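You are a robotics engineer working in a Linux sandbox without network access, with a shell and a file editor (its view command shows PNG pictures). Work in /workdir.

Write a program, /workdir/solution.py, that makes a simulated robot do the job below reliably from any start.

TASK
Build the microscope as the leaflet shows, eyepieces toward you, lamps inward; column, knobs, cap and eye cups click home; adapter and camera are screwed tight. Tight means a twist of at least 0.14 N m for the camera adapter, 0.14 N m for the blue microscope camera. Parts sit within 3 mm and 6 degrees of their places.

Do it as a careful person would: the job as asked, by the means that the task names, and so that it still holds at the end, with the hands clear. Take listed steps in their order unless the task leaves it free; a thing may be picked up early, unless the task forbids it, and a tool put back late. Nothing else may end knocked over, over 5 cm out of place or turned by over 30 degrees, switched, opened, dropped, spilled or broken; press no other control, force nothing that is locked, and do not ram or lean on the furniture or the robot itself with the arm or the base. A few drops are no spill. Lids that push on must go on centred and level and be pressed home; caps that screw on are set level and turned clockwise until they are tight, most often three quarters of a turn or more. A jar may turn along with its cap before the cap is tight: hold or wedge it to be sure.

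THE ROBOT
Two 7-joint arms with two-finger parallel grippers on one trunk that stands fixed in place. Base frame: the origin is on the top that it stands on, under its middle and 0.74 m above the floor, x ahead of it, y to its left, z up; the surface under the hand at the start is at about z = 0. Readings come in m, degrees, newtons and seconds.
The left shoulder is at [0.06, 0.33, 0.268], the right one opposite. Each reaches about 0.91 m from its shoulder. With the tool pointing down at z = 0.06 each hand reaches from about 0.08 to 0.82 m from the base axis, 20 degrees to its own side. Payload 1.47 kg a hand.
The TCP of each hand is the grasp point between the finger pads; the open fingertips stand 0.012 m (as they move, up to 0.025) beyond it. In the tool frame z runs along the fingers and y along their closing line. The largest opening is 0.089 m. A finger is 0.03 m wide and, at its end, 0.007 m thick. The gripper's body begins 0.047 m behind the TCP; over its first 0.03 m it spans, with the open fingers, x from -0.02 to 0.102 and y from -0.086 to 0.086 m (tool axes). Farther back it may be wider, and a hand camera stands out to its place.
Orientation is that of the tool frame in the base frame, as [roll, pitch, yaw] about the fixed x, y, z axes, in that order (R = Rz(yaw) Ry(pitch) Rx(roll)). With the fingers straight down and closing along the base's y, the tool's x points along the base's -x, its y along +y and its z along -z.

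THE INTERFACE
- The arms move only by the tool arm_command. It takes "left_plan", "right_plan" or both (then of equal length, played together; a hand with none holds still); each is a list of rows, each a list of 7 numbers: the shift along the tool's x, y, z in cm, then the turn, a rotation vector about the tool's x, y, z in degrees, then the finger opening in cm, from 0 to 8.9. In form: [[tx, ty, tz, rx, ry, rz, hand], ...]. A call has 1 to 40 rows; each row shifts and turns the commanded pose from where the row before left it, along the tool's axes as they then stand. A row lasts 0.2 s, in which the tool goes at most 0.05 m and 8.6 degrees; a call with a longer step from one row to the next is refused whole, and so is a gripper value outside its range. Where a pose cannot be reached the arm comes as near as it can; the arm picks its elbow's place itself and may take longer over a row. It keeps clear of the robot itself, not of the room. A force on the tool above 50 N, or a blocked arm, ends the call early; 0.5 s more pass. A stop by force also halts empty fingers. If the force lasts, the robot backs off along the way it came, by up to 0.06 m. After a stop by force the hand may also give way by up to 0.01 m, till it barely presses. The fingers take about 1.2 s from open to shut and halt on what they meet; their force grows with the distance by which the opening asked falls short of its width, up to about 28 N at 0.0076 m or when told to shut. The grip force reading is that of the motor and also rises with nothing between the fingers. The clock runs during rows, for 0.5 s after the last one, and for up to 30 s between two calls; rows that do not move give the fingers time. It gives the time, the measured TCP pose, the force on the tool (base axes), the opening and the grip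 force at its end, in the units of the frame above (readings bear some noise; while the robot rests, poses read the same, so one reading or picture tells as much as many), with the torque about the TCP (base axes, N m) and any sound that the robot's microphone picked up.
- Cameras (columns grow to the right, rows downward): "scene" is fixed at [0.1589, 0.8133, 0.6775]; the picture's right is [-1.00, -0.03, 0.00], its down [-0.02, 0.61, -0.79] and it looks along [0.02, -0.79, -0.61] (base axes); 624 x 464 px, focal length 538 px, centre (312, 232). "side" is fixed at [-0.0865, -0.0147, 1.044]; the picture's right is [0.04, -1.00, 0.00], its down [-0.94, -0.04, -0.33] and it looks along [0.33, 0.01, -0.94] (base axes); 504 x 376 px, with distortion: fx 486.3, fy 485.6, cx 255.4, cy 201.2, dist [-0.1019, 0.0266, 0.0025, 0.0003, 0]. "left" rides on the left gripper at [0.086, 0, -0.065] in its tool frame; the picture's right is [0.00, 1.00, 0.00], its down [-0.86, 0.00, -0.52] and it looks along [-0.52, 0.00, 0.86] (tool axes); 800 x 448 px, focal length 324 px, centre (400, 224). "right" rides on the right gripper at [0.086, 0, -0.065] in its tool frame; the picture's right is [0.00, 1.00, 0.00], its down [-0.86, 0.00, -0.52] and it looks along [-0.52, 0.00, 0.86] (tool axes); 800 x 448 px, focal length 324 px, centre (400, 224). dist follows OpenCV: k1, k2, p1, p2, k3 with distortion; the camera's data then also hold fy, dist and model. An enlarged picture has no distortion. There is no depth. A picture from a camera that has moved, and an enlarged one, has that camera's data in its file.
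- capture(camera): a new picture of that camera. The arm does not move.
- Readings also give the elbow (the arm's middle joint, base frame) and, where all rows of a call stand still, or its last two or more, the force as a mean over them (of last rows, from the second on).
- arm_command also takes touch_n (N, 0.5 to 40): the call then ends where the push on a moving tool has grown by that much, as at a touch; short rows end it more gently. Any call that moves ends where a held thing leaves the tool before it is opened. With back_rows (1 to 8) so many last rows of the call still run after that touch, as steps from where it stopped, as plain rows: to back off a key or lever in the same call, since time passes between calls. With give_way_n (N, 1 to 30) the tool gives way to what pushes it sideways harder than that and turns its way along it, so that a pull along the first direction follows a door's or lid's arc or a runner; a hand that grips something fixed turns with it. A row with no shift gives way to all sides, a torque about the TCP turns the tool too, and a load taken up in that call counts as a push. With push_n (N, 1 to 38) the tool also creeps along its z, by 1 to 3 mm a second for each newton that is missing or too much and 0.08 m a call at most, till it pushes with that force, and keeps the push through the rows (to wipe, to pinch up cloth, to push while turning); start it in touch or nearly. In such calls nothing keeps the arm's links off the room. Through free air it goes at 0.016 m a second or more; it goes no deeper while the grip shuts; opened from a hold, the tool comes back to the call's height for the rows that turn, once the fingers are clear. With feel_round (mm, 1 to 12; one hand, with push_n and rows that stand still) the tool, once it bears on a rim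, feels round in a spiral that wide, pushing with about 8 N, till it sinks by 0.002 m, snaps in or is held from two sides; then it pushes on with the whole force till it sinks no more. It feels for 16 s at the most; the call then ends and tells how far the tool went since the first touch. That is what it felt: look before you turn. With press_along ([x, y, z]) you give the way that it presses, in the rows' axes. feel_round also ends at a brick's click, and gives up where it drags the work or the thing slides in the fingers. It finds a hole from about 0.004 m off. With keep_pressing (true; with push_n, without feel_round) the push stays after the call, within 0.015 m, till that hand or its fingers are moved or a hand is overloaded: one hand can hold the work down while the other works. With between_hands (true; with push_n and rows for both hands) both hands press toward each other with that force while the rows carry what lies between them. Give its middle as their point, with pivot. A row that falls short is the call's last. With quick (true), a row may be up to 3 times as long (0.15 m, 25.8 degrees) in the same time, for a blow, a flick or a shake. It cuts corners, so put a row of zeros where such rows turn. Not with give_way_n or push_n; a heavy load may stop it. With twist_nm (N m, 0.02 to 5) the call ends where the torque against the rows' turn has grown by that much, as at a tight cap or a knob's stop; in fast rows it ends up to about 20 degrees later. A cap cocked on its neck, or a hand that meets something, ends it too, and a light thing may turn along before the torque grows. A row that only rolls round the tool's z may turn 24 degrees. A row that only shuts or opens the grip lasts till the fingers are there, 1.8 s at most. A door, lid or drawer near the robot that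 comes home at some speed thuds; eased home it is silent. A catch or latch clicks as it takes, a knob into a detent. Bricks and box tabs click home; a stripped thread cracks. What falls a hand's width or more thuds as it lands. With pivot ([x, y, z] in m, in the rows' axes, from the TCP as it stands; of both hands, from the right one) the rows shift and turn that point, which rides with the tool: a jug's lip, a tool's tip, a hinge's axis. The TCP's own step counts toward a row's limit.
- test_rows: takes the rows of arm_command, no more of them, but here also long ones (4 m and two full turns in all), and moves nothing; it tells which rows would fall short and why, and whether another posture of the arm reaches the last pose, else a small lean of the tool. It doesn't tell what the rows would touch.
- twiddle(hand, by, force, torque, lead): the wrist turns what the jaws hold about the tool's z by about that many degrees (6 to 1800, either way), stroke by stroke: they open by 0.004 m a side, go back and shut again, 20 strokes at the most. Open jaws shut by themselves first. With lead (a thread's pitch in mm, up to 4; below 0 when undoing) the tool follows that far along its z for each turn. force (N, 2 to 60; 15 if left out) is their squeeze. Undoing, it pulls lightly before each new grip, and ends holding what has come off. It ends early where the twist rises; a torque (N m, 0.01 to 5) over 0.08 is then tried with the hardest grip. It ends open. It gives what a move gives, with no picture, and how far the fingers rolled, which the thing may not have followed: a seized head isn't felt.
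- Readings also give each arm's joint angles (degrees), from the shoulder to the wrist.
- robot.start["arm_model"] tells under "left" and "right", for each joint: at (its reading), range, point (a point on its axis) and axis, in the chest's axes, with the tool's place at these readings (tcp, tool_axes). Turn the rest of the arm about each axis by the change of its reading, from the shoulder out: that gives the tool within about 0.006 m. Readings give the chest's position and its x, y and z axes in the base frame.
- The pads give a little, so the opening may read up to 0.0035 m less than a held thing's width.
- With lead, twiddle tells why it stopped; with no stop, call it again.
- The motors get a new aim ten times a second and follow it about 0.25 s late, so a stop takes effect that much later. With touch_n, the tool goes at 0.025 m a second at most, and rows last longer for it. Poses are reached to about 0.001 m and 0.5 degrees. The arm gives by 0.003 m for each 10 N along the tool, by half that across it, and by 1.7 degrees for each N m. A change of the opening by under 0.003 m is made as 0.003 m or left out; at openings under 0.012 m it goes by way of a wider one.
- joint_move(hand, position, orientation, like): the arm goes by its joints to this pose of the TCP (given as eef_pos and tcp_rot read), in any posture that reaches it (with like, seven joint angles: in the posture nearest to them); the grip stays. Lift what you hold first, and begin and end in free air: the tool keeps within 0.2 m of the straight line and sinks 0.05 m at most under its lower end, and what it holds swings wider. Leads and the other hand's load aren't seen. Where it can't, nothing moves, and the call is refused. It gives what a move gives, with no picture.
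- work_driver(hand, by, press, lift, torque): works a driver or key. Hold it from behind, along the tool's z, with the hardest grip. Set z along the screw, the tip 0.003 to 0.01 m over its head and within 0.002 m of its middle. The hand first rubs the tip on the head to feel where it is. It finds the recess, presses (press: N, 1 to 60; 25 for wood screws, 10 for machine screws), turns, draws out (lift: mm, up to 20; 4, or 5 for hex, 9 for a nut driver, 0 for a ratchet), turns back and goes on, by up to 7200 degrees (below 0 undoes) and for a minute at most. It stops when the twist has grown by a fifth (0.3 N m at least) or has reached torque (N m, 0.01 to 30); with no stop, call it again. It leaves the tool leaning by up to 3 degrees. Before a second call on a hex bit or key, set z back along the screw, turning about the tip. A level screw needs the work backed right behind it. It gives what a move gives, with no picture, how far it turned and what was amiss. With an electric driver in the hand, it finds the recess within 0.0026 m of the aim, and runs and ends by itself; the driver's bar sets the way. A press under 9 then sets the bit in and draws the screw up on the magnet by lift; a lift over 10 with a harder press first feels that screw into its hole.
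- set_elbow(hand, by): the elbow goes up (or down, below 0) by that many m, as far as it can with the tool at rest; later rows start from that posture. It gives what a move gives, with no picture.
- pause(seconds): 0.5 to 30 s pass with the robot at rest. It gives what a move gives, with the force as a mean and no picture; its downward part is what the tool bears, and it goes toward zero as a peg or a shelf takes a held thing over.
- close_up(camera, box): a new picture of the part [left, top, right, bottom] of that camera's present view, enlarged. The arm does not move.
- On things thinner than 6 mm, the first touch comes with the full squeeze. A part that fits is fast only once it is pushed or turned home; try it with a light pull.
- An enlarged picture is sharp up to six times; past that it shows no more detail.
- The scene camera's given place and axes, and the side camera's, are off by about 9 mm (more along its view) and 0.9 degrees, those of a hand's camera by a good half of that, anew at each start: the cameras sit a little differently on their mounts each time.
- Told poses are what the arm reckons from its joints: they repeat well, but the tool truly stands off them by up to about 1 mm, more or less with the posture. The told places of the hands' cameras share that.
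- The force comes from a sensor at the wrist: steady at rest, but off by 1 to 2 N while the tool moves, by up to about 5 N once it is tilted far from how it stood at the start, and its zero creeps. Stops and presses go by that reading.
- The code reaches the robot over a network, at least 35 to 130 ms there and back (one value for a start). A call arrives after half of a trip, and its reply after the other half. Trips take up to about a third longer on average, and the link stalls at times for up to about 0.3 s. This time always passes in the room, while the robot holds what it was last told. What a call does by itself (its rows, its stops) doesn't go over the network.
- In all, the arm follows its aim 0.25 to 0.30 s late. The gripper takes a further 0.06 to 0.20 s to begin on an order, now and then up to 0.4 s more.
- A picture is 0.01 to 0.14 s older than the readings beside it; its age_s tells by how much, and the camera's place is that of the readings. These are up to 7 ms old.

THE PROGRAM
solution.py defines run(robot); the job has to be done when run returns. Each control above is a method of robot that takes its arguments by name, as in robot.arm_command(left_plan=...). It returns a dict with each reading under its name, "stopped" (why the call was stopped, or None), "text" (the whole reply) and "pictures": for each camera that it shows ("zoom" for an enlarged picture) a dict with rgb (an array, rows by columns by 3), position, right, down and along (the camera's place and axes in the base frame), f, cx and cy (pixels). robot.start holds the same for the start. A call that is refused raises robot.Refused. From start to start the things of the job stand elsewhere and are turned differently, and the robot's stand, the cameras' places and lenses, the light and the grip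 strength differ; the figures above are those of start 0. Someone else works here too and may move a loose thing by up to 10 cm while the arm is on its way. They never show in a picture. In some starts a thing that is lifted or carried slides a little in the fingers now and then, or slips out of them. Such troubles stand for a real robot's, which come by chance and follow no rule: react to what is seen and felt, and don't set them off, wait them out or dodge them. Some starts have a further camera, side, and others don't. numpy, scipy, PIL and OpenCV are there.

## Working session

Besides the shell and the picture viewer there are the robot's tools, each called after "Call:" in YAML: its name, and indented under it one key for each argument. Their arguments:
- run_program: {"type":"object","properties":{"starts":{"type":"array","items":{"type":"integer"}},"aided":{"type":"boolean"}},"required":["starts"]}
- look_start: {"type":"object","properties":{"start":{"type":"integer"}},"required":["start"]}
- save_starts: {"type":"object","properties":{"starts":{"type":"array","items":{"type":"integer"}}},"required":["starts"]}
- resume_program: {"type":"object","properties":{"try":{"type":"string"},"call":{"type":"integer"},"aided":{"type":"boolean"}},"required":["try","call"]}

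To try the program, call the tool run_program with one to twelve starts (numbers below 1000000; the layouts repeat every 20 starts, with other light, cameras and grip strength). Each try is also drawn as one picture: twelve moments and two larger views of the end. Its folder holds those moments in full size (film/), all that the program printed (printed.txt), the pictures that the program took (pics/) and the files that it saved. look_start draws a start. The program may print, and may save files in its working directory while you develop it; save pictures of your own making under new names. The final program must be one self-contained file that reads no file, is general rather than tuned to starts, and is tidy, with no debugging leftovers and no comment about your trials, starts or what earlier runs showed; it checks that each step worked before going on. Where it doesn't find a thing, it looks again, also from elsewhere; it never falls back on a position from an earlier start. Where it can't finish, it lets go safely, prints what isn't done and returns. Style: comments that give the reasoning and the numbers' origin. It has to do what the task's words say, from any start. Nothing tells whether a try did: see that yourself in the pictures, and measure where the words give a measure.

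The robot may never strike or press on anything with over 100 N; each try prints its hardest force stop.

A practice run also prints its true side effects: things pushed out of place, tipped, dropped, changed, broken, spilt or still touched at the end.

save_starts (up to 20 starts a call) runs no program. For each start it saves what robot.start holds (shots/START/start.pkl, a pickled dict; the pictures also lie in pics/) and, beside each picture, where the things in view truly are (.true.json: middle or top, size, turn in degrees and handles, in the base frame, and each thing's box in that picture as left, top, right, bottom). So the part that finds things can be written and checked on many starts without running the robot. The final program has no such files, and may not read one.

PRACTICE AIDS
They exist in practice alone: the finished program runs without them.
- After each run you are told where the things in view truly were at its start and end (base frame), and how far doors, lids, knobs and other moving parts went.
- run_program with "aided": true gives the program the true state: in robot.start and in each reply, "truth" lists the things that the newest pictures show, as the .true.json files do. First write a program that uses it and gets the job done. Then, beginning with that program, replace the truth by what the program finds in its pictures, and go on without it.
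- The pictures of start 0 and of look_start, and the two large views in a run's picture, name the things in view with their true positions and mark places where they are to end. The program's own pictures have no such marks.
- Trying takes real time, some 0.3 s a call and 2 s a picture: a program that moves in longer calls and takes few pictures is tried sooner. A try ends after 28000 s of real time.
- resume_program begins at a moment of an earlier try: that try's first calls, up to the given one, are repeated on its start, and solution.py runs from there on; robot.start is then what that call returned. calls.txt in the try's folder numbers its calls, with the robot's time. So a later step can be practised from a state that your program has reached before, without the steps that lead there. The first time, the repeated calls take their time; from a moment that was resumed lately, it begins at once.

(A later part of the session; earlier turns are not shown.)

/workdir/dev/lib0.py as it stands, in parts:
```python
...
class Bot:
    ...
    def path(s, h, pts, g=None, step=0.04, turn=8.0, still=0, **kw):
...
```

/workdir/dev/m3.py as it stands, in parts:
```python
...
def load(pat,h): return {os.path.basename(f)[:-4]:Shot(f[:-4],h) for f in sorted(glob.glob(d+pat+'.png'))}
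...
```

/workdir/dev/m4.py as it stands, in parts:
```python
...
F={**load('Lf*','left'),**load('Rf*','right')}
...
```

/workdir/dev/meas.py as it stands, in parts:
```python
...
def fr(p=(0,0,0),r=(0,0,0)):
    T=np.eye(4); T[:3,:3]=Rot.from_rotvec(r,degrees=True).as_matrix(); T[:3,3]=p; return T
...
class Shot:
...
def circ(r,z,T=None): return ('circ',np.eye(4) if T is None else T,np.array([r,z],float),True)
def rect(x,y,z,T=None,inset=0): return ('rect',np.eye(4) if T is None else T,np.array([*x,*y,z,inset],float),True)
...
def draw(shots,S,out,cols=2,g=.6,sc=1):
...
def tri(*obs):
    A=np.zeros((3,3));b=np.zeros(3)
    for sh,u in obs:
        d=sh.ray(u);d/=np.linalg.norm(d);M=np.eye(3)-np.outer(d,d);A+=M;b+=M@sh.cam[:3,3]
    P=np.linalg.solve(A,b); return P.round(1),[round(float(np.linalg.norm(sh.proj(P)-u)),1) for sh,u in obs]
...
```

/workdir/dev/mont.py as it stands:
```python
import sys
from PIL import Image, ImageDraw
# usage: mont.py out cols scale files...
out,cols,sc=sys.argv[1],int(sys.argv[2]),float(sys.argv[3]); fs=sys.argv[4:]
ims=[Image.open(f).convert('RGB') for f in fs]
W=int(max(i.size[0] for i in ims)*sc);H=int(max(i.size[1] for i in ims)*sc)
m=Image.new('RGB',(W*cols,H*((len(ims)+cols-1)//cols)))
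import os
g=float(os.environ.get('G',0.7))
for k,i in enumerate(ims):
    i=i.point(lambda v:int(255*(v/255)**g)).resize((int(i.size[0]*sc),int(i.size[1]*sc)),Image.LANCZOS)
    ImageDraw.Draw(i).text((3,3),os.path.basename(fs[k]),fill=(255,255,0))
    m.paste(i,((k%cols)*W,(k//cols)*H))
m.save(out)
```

View /workdir/pics/m1.png

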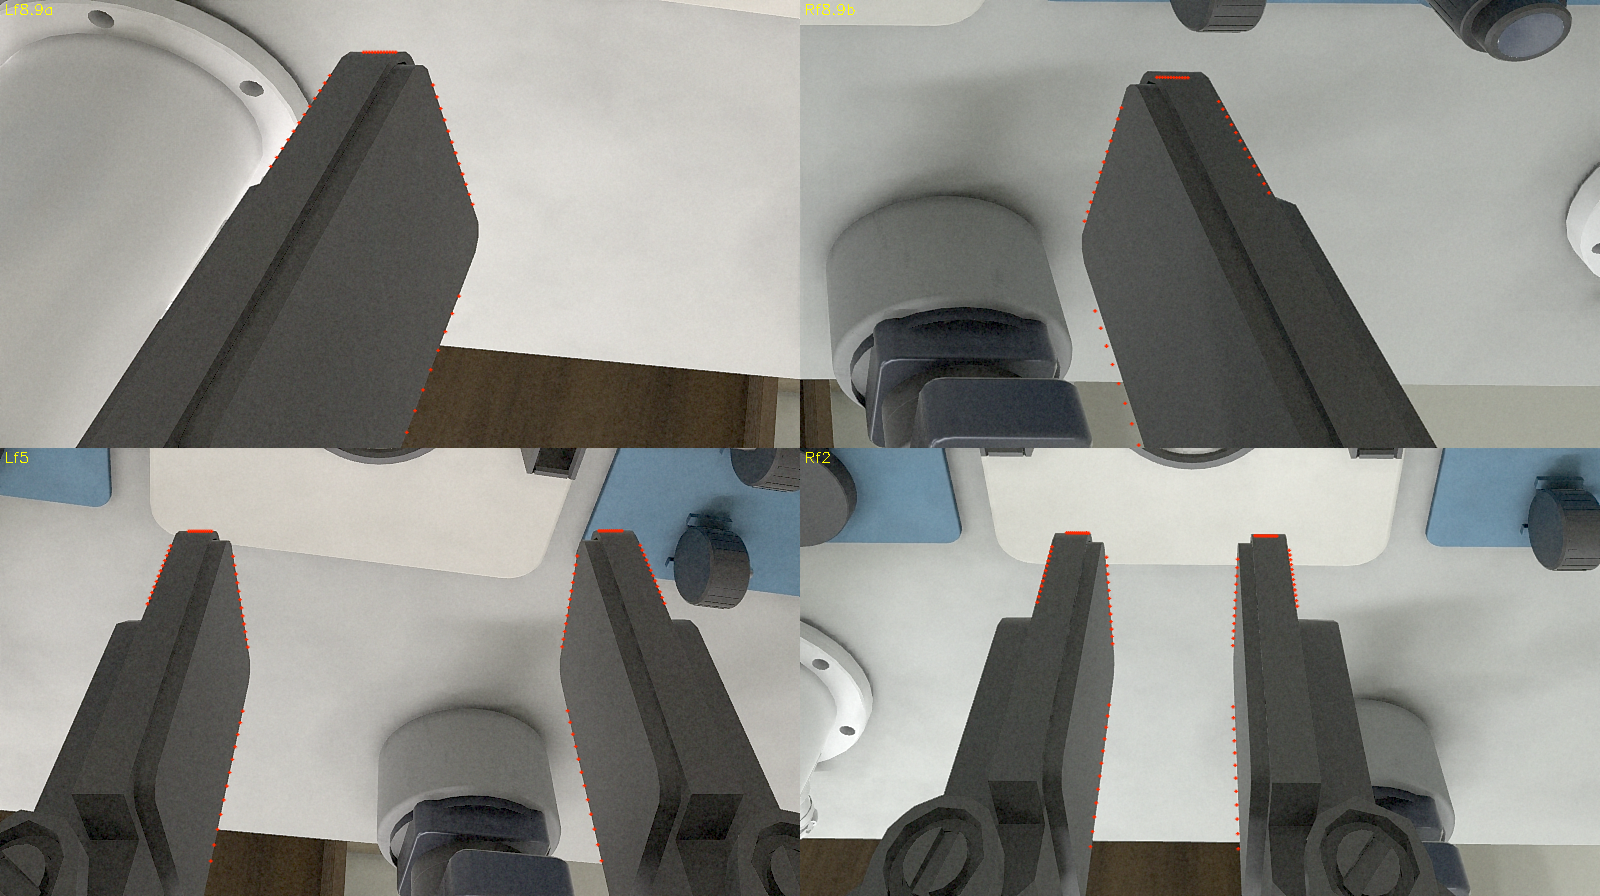

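```bash
cd /workdir/dev; cat > m5.py <<'E'
from m4 import *
par.update(tip=10.41,fx=15.54,yo=7.06,yi=.08,pz=.05,px=15.22,dw=0)
FR_=[s for s in F.values() if s.hand=='right'];FL=[s for s in F.values() if s.hand=='left']
for h,FF,c in(('left',FL,'L'),('right',FR_,'R')):
    print('fingers only',h)
    _,cal=fit(fingers,par,[],FF,cal,[h],rngs=(2,1.5,1,.5,.3))
    S=load(c+'c[0-3]_?',h); k=[k+h[0] for k in('X','Y','z','yaw')]
    par,_=fit(both,par,k,list(S.values()),cal,rngs=(4,2,1,.5))
    par,cal=fit(both,par,k,FF+list(S.values()),cal,[h],rngs=(1.5,1,.5,.3))
S={**load('Lc?_?','left'),**load('Rc?_?','right')}
par,cal=fit(both,par,fp+[k+h for k in('X','Y','z','yaw') for h in 'lr'],list(F.values())+list(S.values()),cal,['left','right'],rngs=(.5,.3))
E
time python3 m5.py
```

```text
fingers only left

left [-0.663, -0.75, 8.077, 0.615, -0.038, 0.066]
med [(24, 0.07), (94, 0.02), (96, 0.03), (44, 0.02), (44, 0.02)]
Xl=260.09(0.01) Yl=89.45(0.01) zl=23.24(0.03) yawl=0.01(0.01)
med [(88, 0.1), (381, 0.24), (109, 0.25), (310, 0.13), (87, 0.45), (561, 0.11), (77, 0.27), (318, 0.13)]
Xl=260.08(0.01) Yl=89.52(0.03) zl=24.36(0.05) yawl=0.00(0.03)
left [-0.645, -1.058, 8.185, 0.431, -0.045, 0.067]
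med [(24, 0.09), (94, 0.01), (96, 0.03), (44, 0.02), (44, 0.03), (86, 0.03), (500, 0.06), (138, 0.14), (311, 0.12), (87, 0.21), (562, 0.04), (97, 0.07), (318, 0.04)]
fingers only right

right [5.033, -3.37, 5.332, 0.553, -0.386, -0.244]
med [(24, 0.08), (96, 0.02), (95, 0.03), (44, 0.02), (44, 0.02)]
Xr=261.02(0.02) Yr=89.89(0.02) zr=22.77(0.03) yawr=-0.10(0.01)
med [(99, 0.11), (307, 0.23), (121, 0.2), (294, 0.21), (37, 0.51), (473, 0.15), (62, 0.08), (280, 0.13)]
Xr=260.99(0.01) Yr=89.84(0.04) zr=24.99(0.05) yawr=-0.08(0.04)
right [4.872, -4.027, 5.565, 0.172, -0.309, -0.26]
med [(24, 0.11), (96, 0.01), (95, 0.02), (44, 0.04), (44, 0.07), (98, 0.06), (475, 0.05), (130, 0.04), (323, 0.06), (81, 0.1), (542, 0.04), (139, 0.04), (310, 0.05)]
tip=10.37(0.27) fx=15.57(0.25) yo=7.04(0.11) yi=0.09(0.08) pz=-0.00(0.10) px=15.28(0.36) dw=0.05(0.08) Xl=260.08(0.01) Xr=260.99(0.01) Yl=89.51(0.02) Yr=89.71(0.04) zl=24.41(0.02) zr=25.06(0.04) yawl=-0.00(0.02) yawr=0.09(0.05)
left [-0.592, -1.092, 8.14, 0.417, -0.067, 0.08]
right [4.592, -4.099, 5.51, 0.152, -0.216, -0.396]
med [(24, 0.08), (94, 0.02), (96, 0.03), (44, 0.03), (44, 0.01), (24, 0.1), (96, 0.05), (95, 0.03), (44, 0.02), (44, 0.07), (86, 0.03), (500, 0.06), (137, 0.16), (310, 0.13), (87, 0.22), (566, 0.06), (96, 0.05), (321, 0.04), (84, 0.05), (528, 0.04), (308, 0.04), (580, 0.06), (98, 0.06), (476, 0.05), (130, 0.04), (323, 0.07), (81, 0.1), (541, 0.04), (140, 0.05), (309, 0.05), (36, 0.04), (334, 0.19), (83, 0.45), (481, 0.26)]
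real	0m42.476s
user	0m47.967s
sys	0m0.320s
```

```bash
cd /workdir/dev; d=../runs/006_start0; G=0.55 python3 mont.py ../pics/m1.png 2 1 $d/Ls0_0.png $d/Rs1_0.png $d/Ls0_1.png $d/Rs0_1.png $d/Ls0_2.png $d/Ls0_4.png $d/Rs1_5.png $d/Ls1_2.png
```

```text
(no output)
```

View /workdir/pics/m1.png

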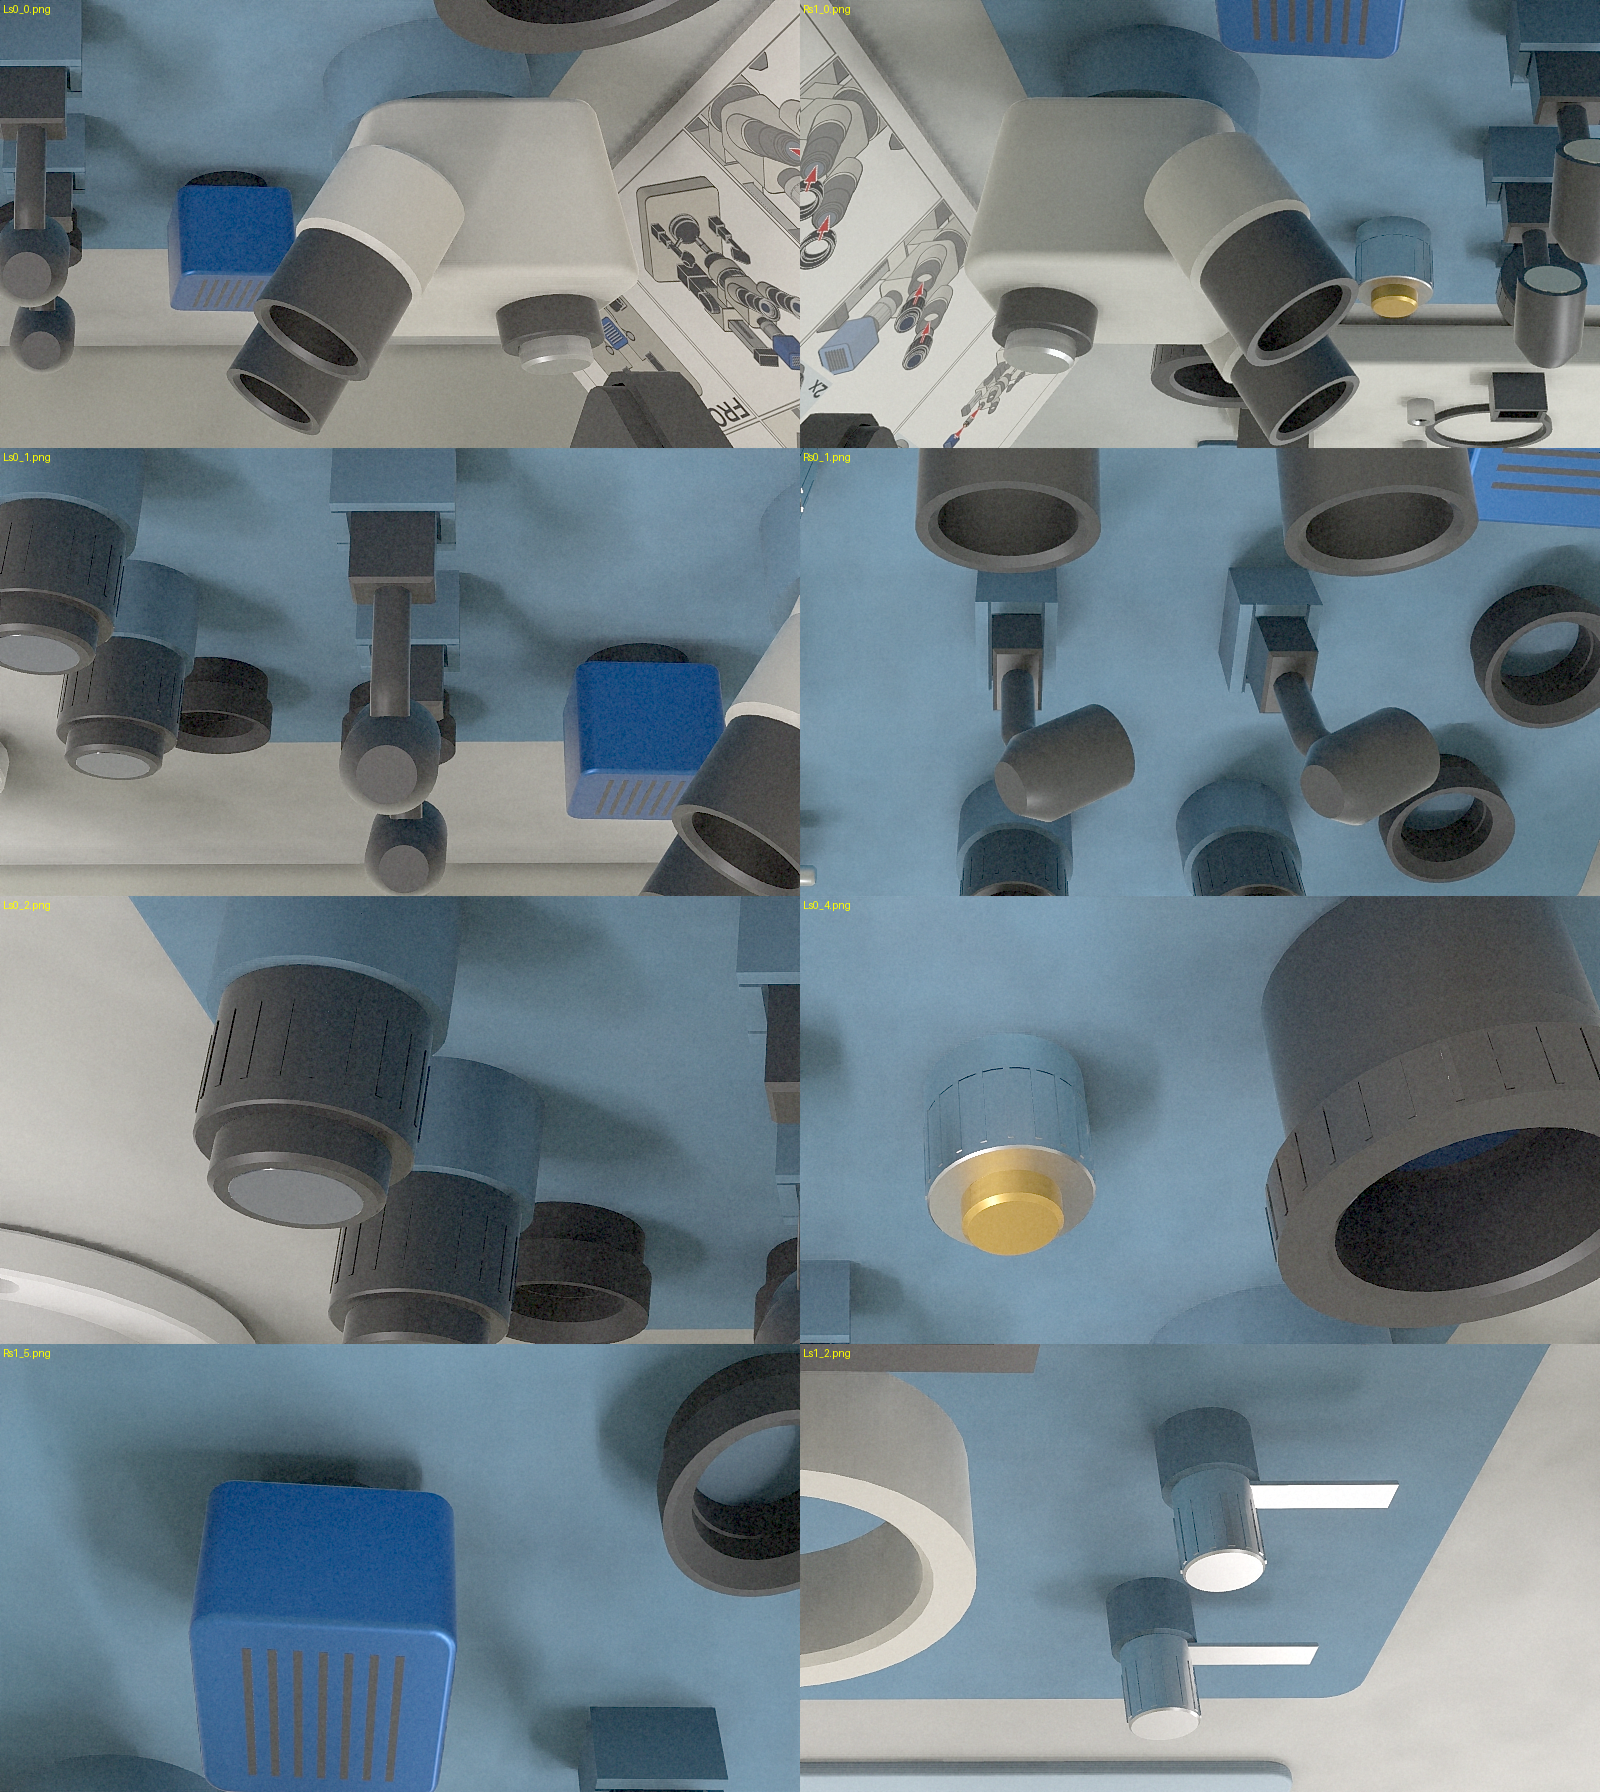

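```bash
cd /workdir/dev; cat > m6.py <<'E'
from meas import *
cal={'left':np.array([-0.592, -1.092, 8.14, 0.417, -0.067, 0.08]),'right':np.array([4.872, -4.027, 5.565, 0.172, -0.309, -0.26])}
OFF={'left':(.08,-.5,.4),'right':(1,-.2,1.0)}
S={}
def add(run,pat,h):
    for f in sorted(glob.glob(f'../runs/{run}/{pat}.png')):
        s=Shot(f[:-4],h); s.told[:3,3]-=OFF[h]; s.cam=s.told@fr(cal[h][:3],cal[h][3:]); S[os.path.basename(f)[:-4]]=s
add('005_start0','v0[789]*','right');add('005_start0','v10*','right');add('006_start0','Rs*','right');add('006_start0','Ls*','left');add('005_start0','v0[456]*','left')
def sel(*ks): return [s for n,s in S.items() if n.endswith(tuple('_%d'%k for k in ks)) and not n.startswith(('v04','v05','v06','Ls1'))]
def sell(*ks): return [s for n,s in S.items() if n.endswith(tuple('_%d'%k for k in ks)) and n.startswith(('v04','v05','v06','Ls1'))]
if __name__=='__main__':
    T=lambda *a: print(tri(*[(S[a[i]],a[i+1]) for i in range(0,len(a),2)]))
    T('Ls0_0',(310,338),'Rs1_0',(511,404)); T('Ls0_0',(273,397),'Rs1_0',(503,322),'v09_0',(408,213)); T('Ls0_0',(557,360),'Rs1_0',(239,355))
    T('Ls0_4',(213,333),'v08_4',(385,170)); T('Ls0_1',(387,322),'Rs0_1',(211,342),'v08_1',(592,334))
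    T('Rs1_5',(322,369),'v07',(275,306));T('v07_3',(329,118),'v09_3',(508,167)); T('v07',(260,213),'v08',(251,161),'v09',(370,89))
E
python3 m6.py
```

```text
(array([ 341.5, -149.8,   96.7]), [0.6, 0.5])
(array([ 340.9, -207.9,   97.1]), [0.7, 0.9, 1.6])
(array([ 412.5, -178.2,   94.2]), [1.3, 1.3])
(array([315. , -82.7,  36.3]), [3.1, 2.2])
(array([ 271.8, -146.9,   81.1]), [4.0, 4.0, 1.3])
(array([ 338.4, -262.5,   42.9]), [1.4, 0.3])
(array([189.4, -86.1,  18.9]), [1.2, 1.2])
(array([ 265.5, -287.3,   15.5]), [1.0, 0.8, 0.3])
```

```bash
cd /workdir/dev; cat > m7.py <<'E'
from m6 import *
import sys
def head(p):
    o=[box((p['x0'],p['x1']),(-p['w'],p['w']),(p['z0'],p['z1']),edges=False),rect((p['x0'],p['x1']),(-p['w'],p['w']),p['z0']+1,inset=6)]
    P=fr((p['px'],0,0)); o+=[cyl(p['pr'],(p['z1'],p['pz']),P),cyl(p['sr'],(p['pz'],p['sz']),P)]
    for s in(1,-1):
        F=fr((p['tx'],s*p['ty'],p['tz']),(0,-p['a'],0)); o+=[cyl(p['tr'],(-p['tl'],0),F),circ(p['ti'],0,F),cyl(p['wr'],(-p['wl'],-p['tl']),F)]
    o+=[cyl(p['hr'],(4,p['hz']),fr((p['hx'],0,0)))]
    return put(fr((392,p['Y'],0)),o)
def lamp(p):
    o=[]
    for y in(p['Y'],p['Y']-66):
        H=fr((0,p['hy'],p['hz']),(-p['a'],0,0))
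        o+=put(fr((p['X'],y,4)),[box((-p['fa'],p['fa']),(-p['fb'],p['fb']),(0,p['fh'])),cyl(p['sr'],(p['fh'],68)),cyl(p['r'],(-p['l'],-p['c']),H),cyl(p['r'],(-p['c'],0),H,r1=p['r1']),box((-p['ha'],p['ha']),(-p['hb'],p['hb']),(0,p['hh']))])
    return o
def eye(p):
    o=[]
    for y in(p['Y'],p['Y']-66): o+=put(fr((p['X'],y,0)),[cyl(p['r'],(p['z0'],p['z1'])),cyl(p['r2'],(p['z1'],p['z2'])),circ(p['r3'],p['z3']),cyl(p['hr'],(4,p['z0']))])
    return o
def knob(p):
    o=[]
    for x,y,s in((p['X1'],p['Y1'],1),(p['X2'],p['Y2'],-1)):
        F=fr((x,y,p['Z']),(s*90,0,0)); o+=[cyl(p['r'],(-p['l'],0),F),cyl(p['pr'],(0,p['pl']),F)]
    return o
def adap(p): return put(fr((p['X'],p['Y'],4)),[cyl(p['r'],(0,p['h'])),cyl(p['r2'],(p['h'],p['h2']))])+put(fr((p['X1'],p['Y1'],4)),[cyl(p['br'],(0,p['bh'])),cyl(p['fr'],(p['bh'],p['fh'])),circ(p['ir'],p['fh'])])
def cam(p):
    o=[box((-p['a'],p['a']),(-p['b'],p['b']),(p['z0'],p['z1'])),cyl(p['r'],(0,p['z0']))]
    return put(fr((p['X'],p['Y'],4),(0,0,p['yaw'])),o)
def cup(p):
    o=[]
    for x,y in((p['X'],p['Y']),(p['X1'],p['Y1'])): o+=put(fr((x,y,4)),[cyl(p['r0'],(0,p['z0'])),cyl(p['r'],(p['z0'],p['z1'])),circ(p['ri'],p['z1'])])
    return o
J=dict(head=(head,dict(Y=-178.5,x0=-32,x1=38,w=26,z0=28,z1=78,px=20.5,pr=12,pz=88,sr=8,sz=94.2,tx=-51,ty=29,tz=97,a=35,tr=15.5,tl=24,ti=13,wr=17,wl=48,hr=28,hz=22,hx=0),(0,),['Ls0_0','v09_0']),
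 lamp=(lamp,dict(X=272,Y=-150,hy=3,hz=77,a=50,fa=9,fb=6,fh=36,sr=3.5,r=10,l=28,c=6,r1=6,ha=14,hb=11,hh=20),(1,),['Ls0_1','Rs0_1']),
 eye=(eye,dict(X=198,Y=-148,r=15,z0=24,z1=46,r2=12,z2=53,r3=9,z3=54,hr=17),(2,),['Ls0_2','v08_2']),
 knob=(knob,dict(X1=190,Y1=-75,X2=256,Y2=-65,Z=21,r=17,l=16,pr=2.5,pl=12),(3,),['Ls0_3','v09_3']),
 adap=(adap,dict(X=315,Y=-82.7,r=14,h=26,r2=8,h2=32.3,X1=381,Y1=-56,br=24,bh=42,fr=29,fh=52,ir=20),(4,),['Ls0_4','v08_4']),
 cam=(cam,dict(X=338.4,Y=-262.5,yaw=0,a=20,b=20,z0=8,z1=39,r=14),(5,),['Ls0_5','Rs1_5']),
 cup=(cup,dict(X=209,Y=-273,X1=265.5,Y1=-287.3,r0=16,z0=9,r=18,z1=18,ri=15),(6,),['Ls0_6','v08_6']))
for n in sys.argv[1:]:
    m,p,k,v=J[n]; print(n)
    p,_=fit(m,p,list(p),sel(*k),cal,rngs=(4,3,2,1.2,.7,.4))
    draw([S[x] for x in v],m(p),f'../pics/f_{n}.png',g=.55)
E
export OMP_NUM_THREADS=1; (python3 m7.py head lamp > a.txt &  python3 m7.py eye knob adap cam cup > b.txt; wait); cat a.txt b.txt | cut -c1-420;  G=1 python3 mont.py ../pics/m1.png 1 0.8 ../pics/f_{head,lamp,eye,knob}.png;  G=1 python3 mont.py ../pics/m2.png 1 0.8 ../pics/f_{adap,cam,cup}.png
```

```text
head
Y=-177.78(0.02) x0=-29.07(17.03) x1=-280.04(0.00) w=29.36(3.19) z0=29.63(2.31) z1=80.20(0.06) px=19.95(0.03) pr=12.58(0.03) pz=89.90(0.04) sr=8.79(0.03) sz=95.27(0.06) tx=-51.40(0.02) ty=30.04(0.02) tz=97.32(0.03) a=35.05(0.07) tr=15.17(0.02) tl=22.93(0.08) ti=12.96(0.03) wr=16.73(0.03) wl=48.65(0.12) hr=29.67(0.06) hz=26.58(0.20) hx=-1.79(0.10)
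med [(315, 0.32), (328, 0.28), (420, 0.24), (379, 0.29), (394, 0.27), (510, 0.28), (410, 0.23)]
lamp
X=272.12(0.01) Y=-148.04(0.02) hy=1.47(0.03) hz=77.21(0.04) a=52.76(0.11) fa=9.18(0.02) fb=6.30(0.03) fh=35.77(0.04) sr=3.79(0.02) r=10.01(0.01) l=26.13(0.04) c=6.18(0.05) r1=5.90(0.02) ha=13.42(0.02) hb=9.30(0.03) hh=19.62(0.05)
med [(406, 0.21), (586, 0.12), (428, 0.14), (567, 0.17), (427, 0.21), (524, 0.15), (574, 0.16)]
eye
X=198.01(0.01) Y=-147.24(0.01) r=14.96(0.01) z0=25.93(0.03) z1=46.90(0.03) r2=11.89(0.01) z2=53.65(0.04) r3=11.03(0.02) z3=54.80(0.04) hr=16.94(0.02)
med [(304, 0.11), (509, 0.09), (349, 0.09), (380, 0.13), (506, 0.19), (285, 0.11), (402, 0.16)]
knob
X1=190.11(0.02) Y1=-77.89(0.03) X2=256.18(0.02) Y2=-61.18(0.03) Z=21.11(0.02) r=16.91(0.01) l=16.48(0.04) pr=2.50(0.02) pl=10.34(0.04)
med [(182, 0.17), (265, 0.22), (289, 0.2), (256, 0.23), (186, 0.11), (210, 0.17), (256, 0.11)]
adap
X=315.15(0.02) Y=-82.29(0.02) r=14.96(0.02) h=25.72(0.05) r2=8.88(0.02) h2=31.01(0.05) X1=380.86(0.03) Y1=-55.05(0.02) br=23.64(0.04) bh=40.90(0.07) fr=29.29(0.02) fh=50.79(0.05) ir=20.21(0.03)
med [(174, 0.24), (321, 0.12), (324, 0.16), (326, 0.11), (130, 0.18), (181, 0.14), (216, 0.19)]
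cam
X=338.24(0.03) Y=-263.40(0.03) yaw=-3.16(0.08) a=20.32(0.03) b=20.61(0.03) z0=7.95(0.10) z1=40.88(0.05) r=14.63(0.14)
med [(40, 0.12), (59, 0.07), (58, 0.29), (57, 0.09), (31, 0.11), (53, 0.06), (94, 0.1)]
cup
X=209.01(0.02) Y=-271.77(0.02) X1=265.17(0.02) Y1=-287.20(0.02) r0=16.09(0.02) z0=5.83(0.08) r=17.97(0.01) z1=17.61(0.03) ri=17.99(0.01)
med [(184, 0.23), (306, 0.04), (277, 0.2), (298, 0.18), (163, 0.09), (143, 0.15), (208, 0.12)]
```

View /workdir/pics/m1.png

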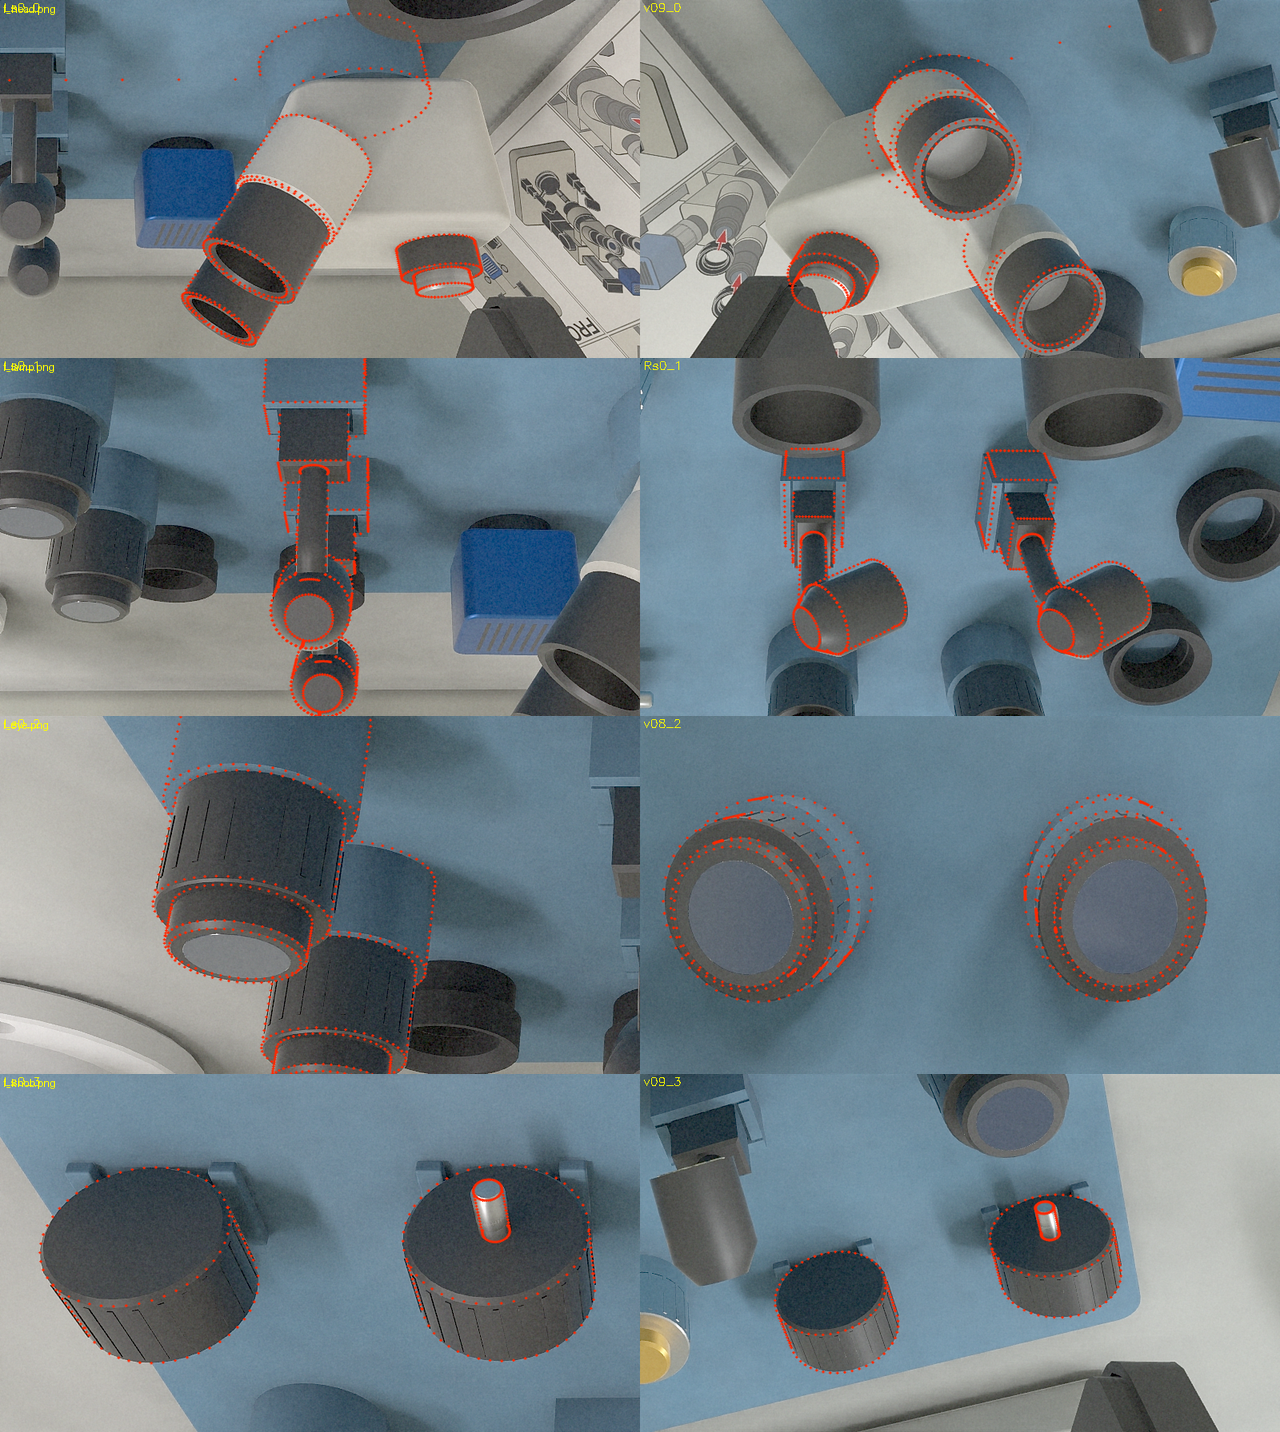

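View /workdir/pics/m2.png

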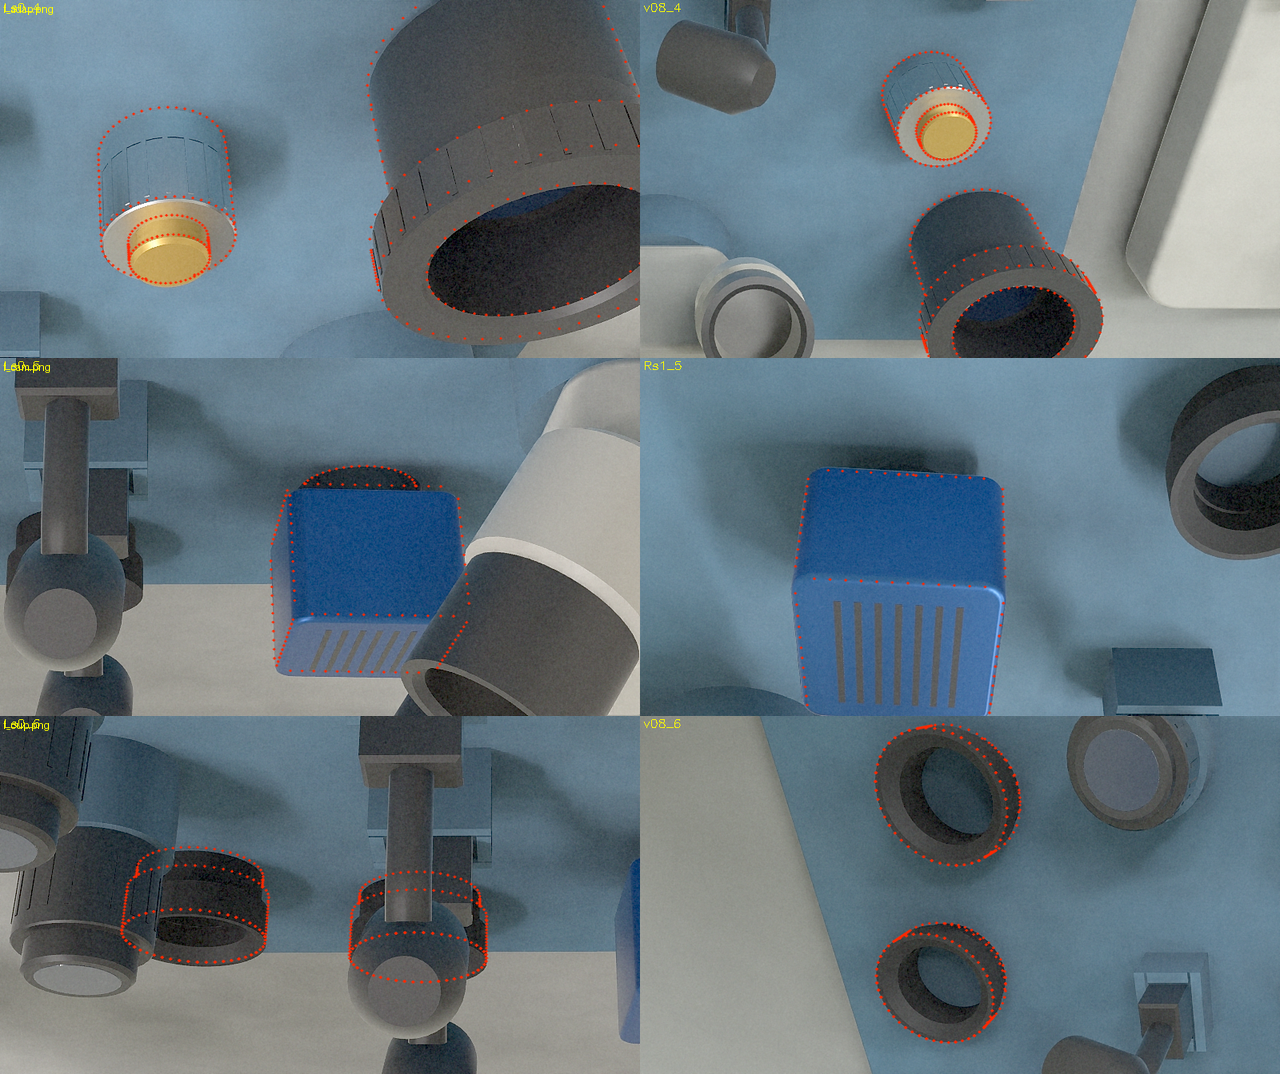

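```bash
cd /workdir/dev; cat > m8.py <<'E'
from m6 import *
def ony(sh,u,y):
    d=sh.ray(u); return (sh.cam[:3,3]+d*(y-sh.cam[1,3])/d[1]).round(1)
print('knob hole',ony(S['v06_0'],(490,130),314+27))
T=lambda *a: print(tri(*[(S[a[i]],a[i+1]) for i in range(0,len(a),2)]))
def trays(p): return [rect((p['a0'],p['a1']),(p['b0'],p['b1']),4,inset=12),rect((p['c0'],p['c1']),(p['d0'],p['d1']),4,inset=12)]
p=dict(a0=165,a1=436,b0=197,b1=431,c0=165,c1=436,d0=-320,d1=-17)
fit(trays,p,list(p),[S[k] for k in('v04','v05','v06','v07','v08','v09')],cal,rngs=(8,5,3,2,1))
def loose(p):
    return put(fr((p['X'],p['Y'],4),(0,0,p['yaw'])),[box((-p['a'],p['a']),(-p['b'],p['b']),(0,p['h'])),rect((-p['i'],p['i']),(-p['j'],p['j']),p['h'])])+put(fr((p['X1'],p['Y1'],4),(0,0,p['yaw1'])),[box((-p['a1'],p['a1']),(-p['b1'],p['b1']),(0,p['h1']))])+put(fr((p['X2'],p['Y2'],4)),[cyl(p['r'],(0,p['h2']))])
p=dict(X=272,Y=239,yaw=-1,a=17,b=22,h=42,i=11.5,j=16.5,X1=348,Y1=223,yaw1=7,a1=14,b1=19,h1=14,X2=199,Y2=269,r=29,h2=10)
p,_=fit(loose,p,list(p),sell(4)+[S[k] for k in('v04','v05','v06','Ls1')],cal,rngs=(2,1,.6))
def head(p):
    o=[box((p['x0'],p['x1']),(-p['w'],p['w']),(p['z0'],p['z1']))]
    return put(fr((392,-178,0)),o)
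p=dict(x0=-30,x1=37,w=27,z0=30,z1=80)
p,_=fit(head,p,list(p),sel(0),cal,rngs=(4,3,2,1))
draw([S[k] for k in('Ls0_0','v08_0','Rs0_0','v09_0')],head(p),'../pics/m1.png',sc=.8)
E
python3 m8.py | cut -c1-300; python3 -c "
from PIL import Image
d='../runs/004_start0/'
a=Image.open(d+'lf_0.png').rotate(180).crop((440,180,720,330)).resize((1120,600),Image.LANCZOS)
b=Image.open(d+'lf_5.png').rotate(180).crop((100,230,400,430)).resize((900,600),Image.LANCZOS)
m=Image.new('RGB',(2020,600));m.paste(a,(0,0));m.paste(b,(1120,0));m.point(lambda v:255*(v/255)**.6).save('../pics/m2.png')"
```

```text
knob hole [374.1 341.   24.4]
a0=164.41(0.03) a1=435.68(0.06) b0=198.44(0.03) b1=432.63(0.04) c0=164.18(0.02) c1=435.62(0.07) d0=-326.28(0.05) d1=-17.86(0.03)
med [(60, 0.09), (63, 0.39), (49, 0.24), (42, 1.05), (47, 0.34), (46, 0.72)]
X=272.47(0.01) Y=238.67(0.01) yaw=-1.26(0.04) a=17.01(0.01) b=22.08(0.02) h=41.82(0.02) i=10.14(0.02) j=16.24(0.03) X1=347.67(0.02) Y1=223.14(0.02) yaw1=7.28(0.07) a1=13.86(0.02) b1=18.98(0.02) h1=12.86(0.04) X2=199.33(0.02) Y2=268.53(0.03) r=28.88(0.02) h2=9.56(0.05)
med [(223, 0.14), (246, 0.11), (260, 0.12), (273, 0.13), (341, 0.28), (352, 0.16), (352, 0.26), (359, 0.13)]
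x0=-27.24(0.04) x1=37.35(0.08) w=27.70(0.04) z0=29.28(0.05) z1=78.92(0.05)
med [(32, 0.22), (56, 0.3), (60, 0.39), (56, 0.13), (47, 0.49), (53, 0.17), (62, 0.31)]
```

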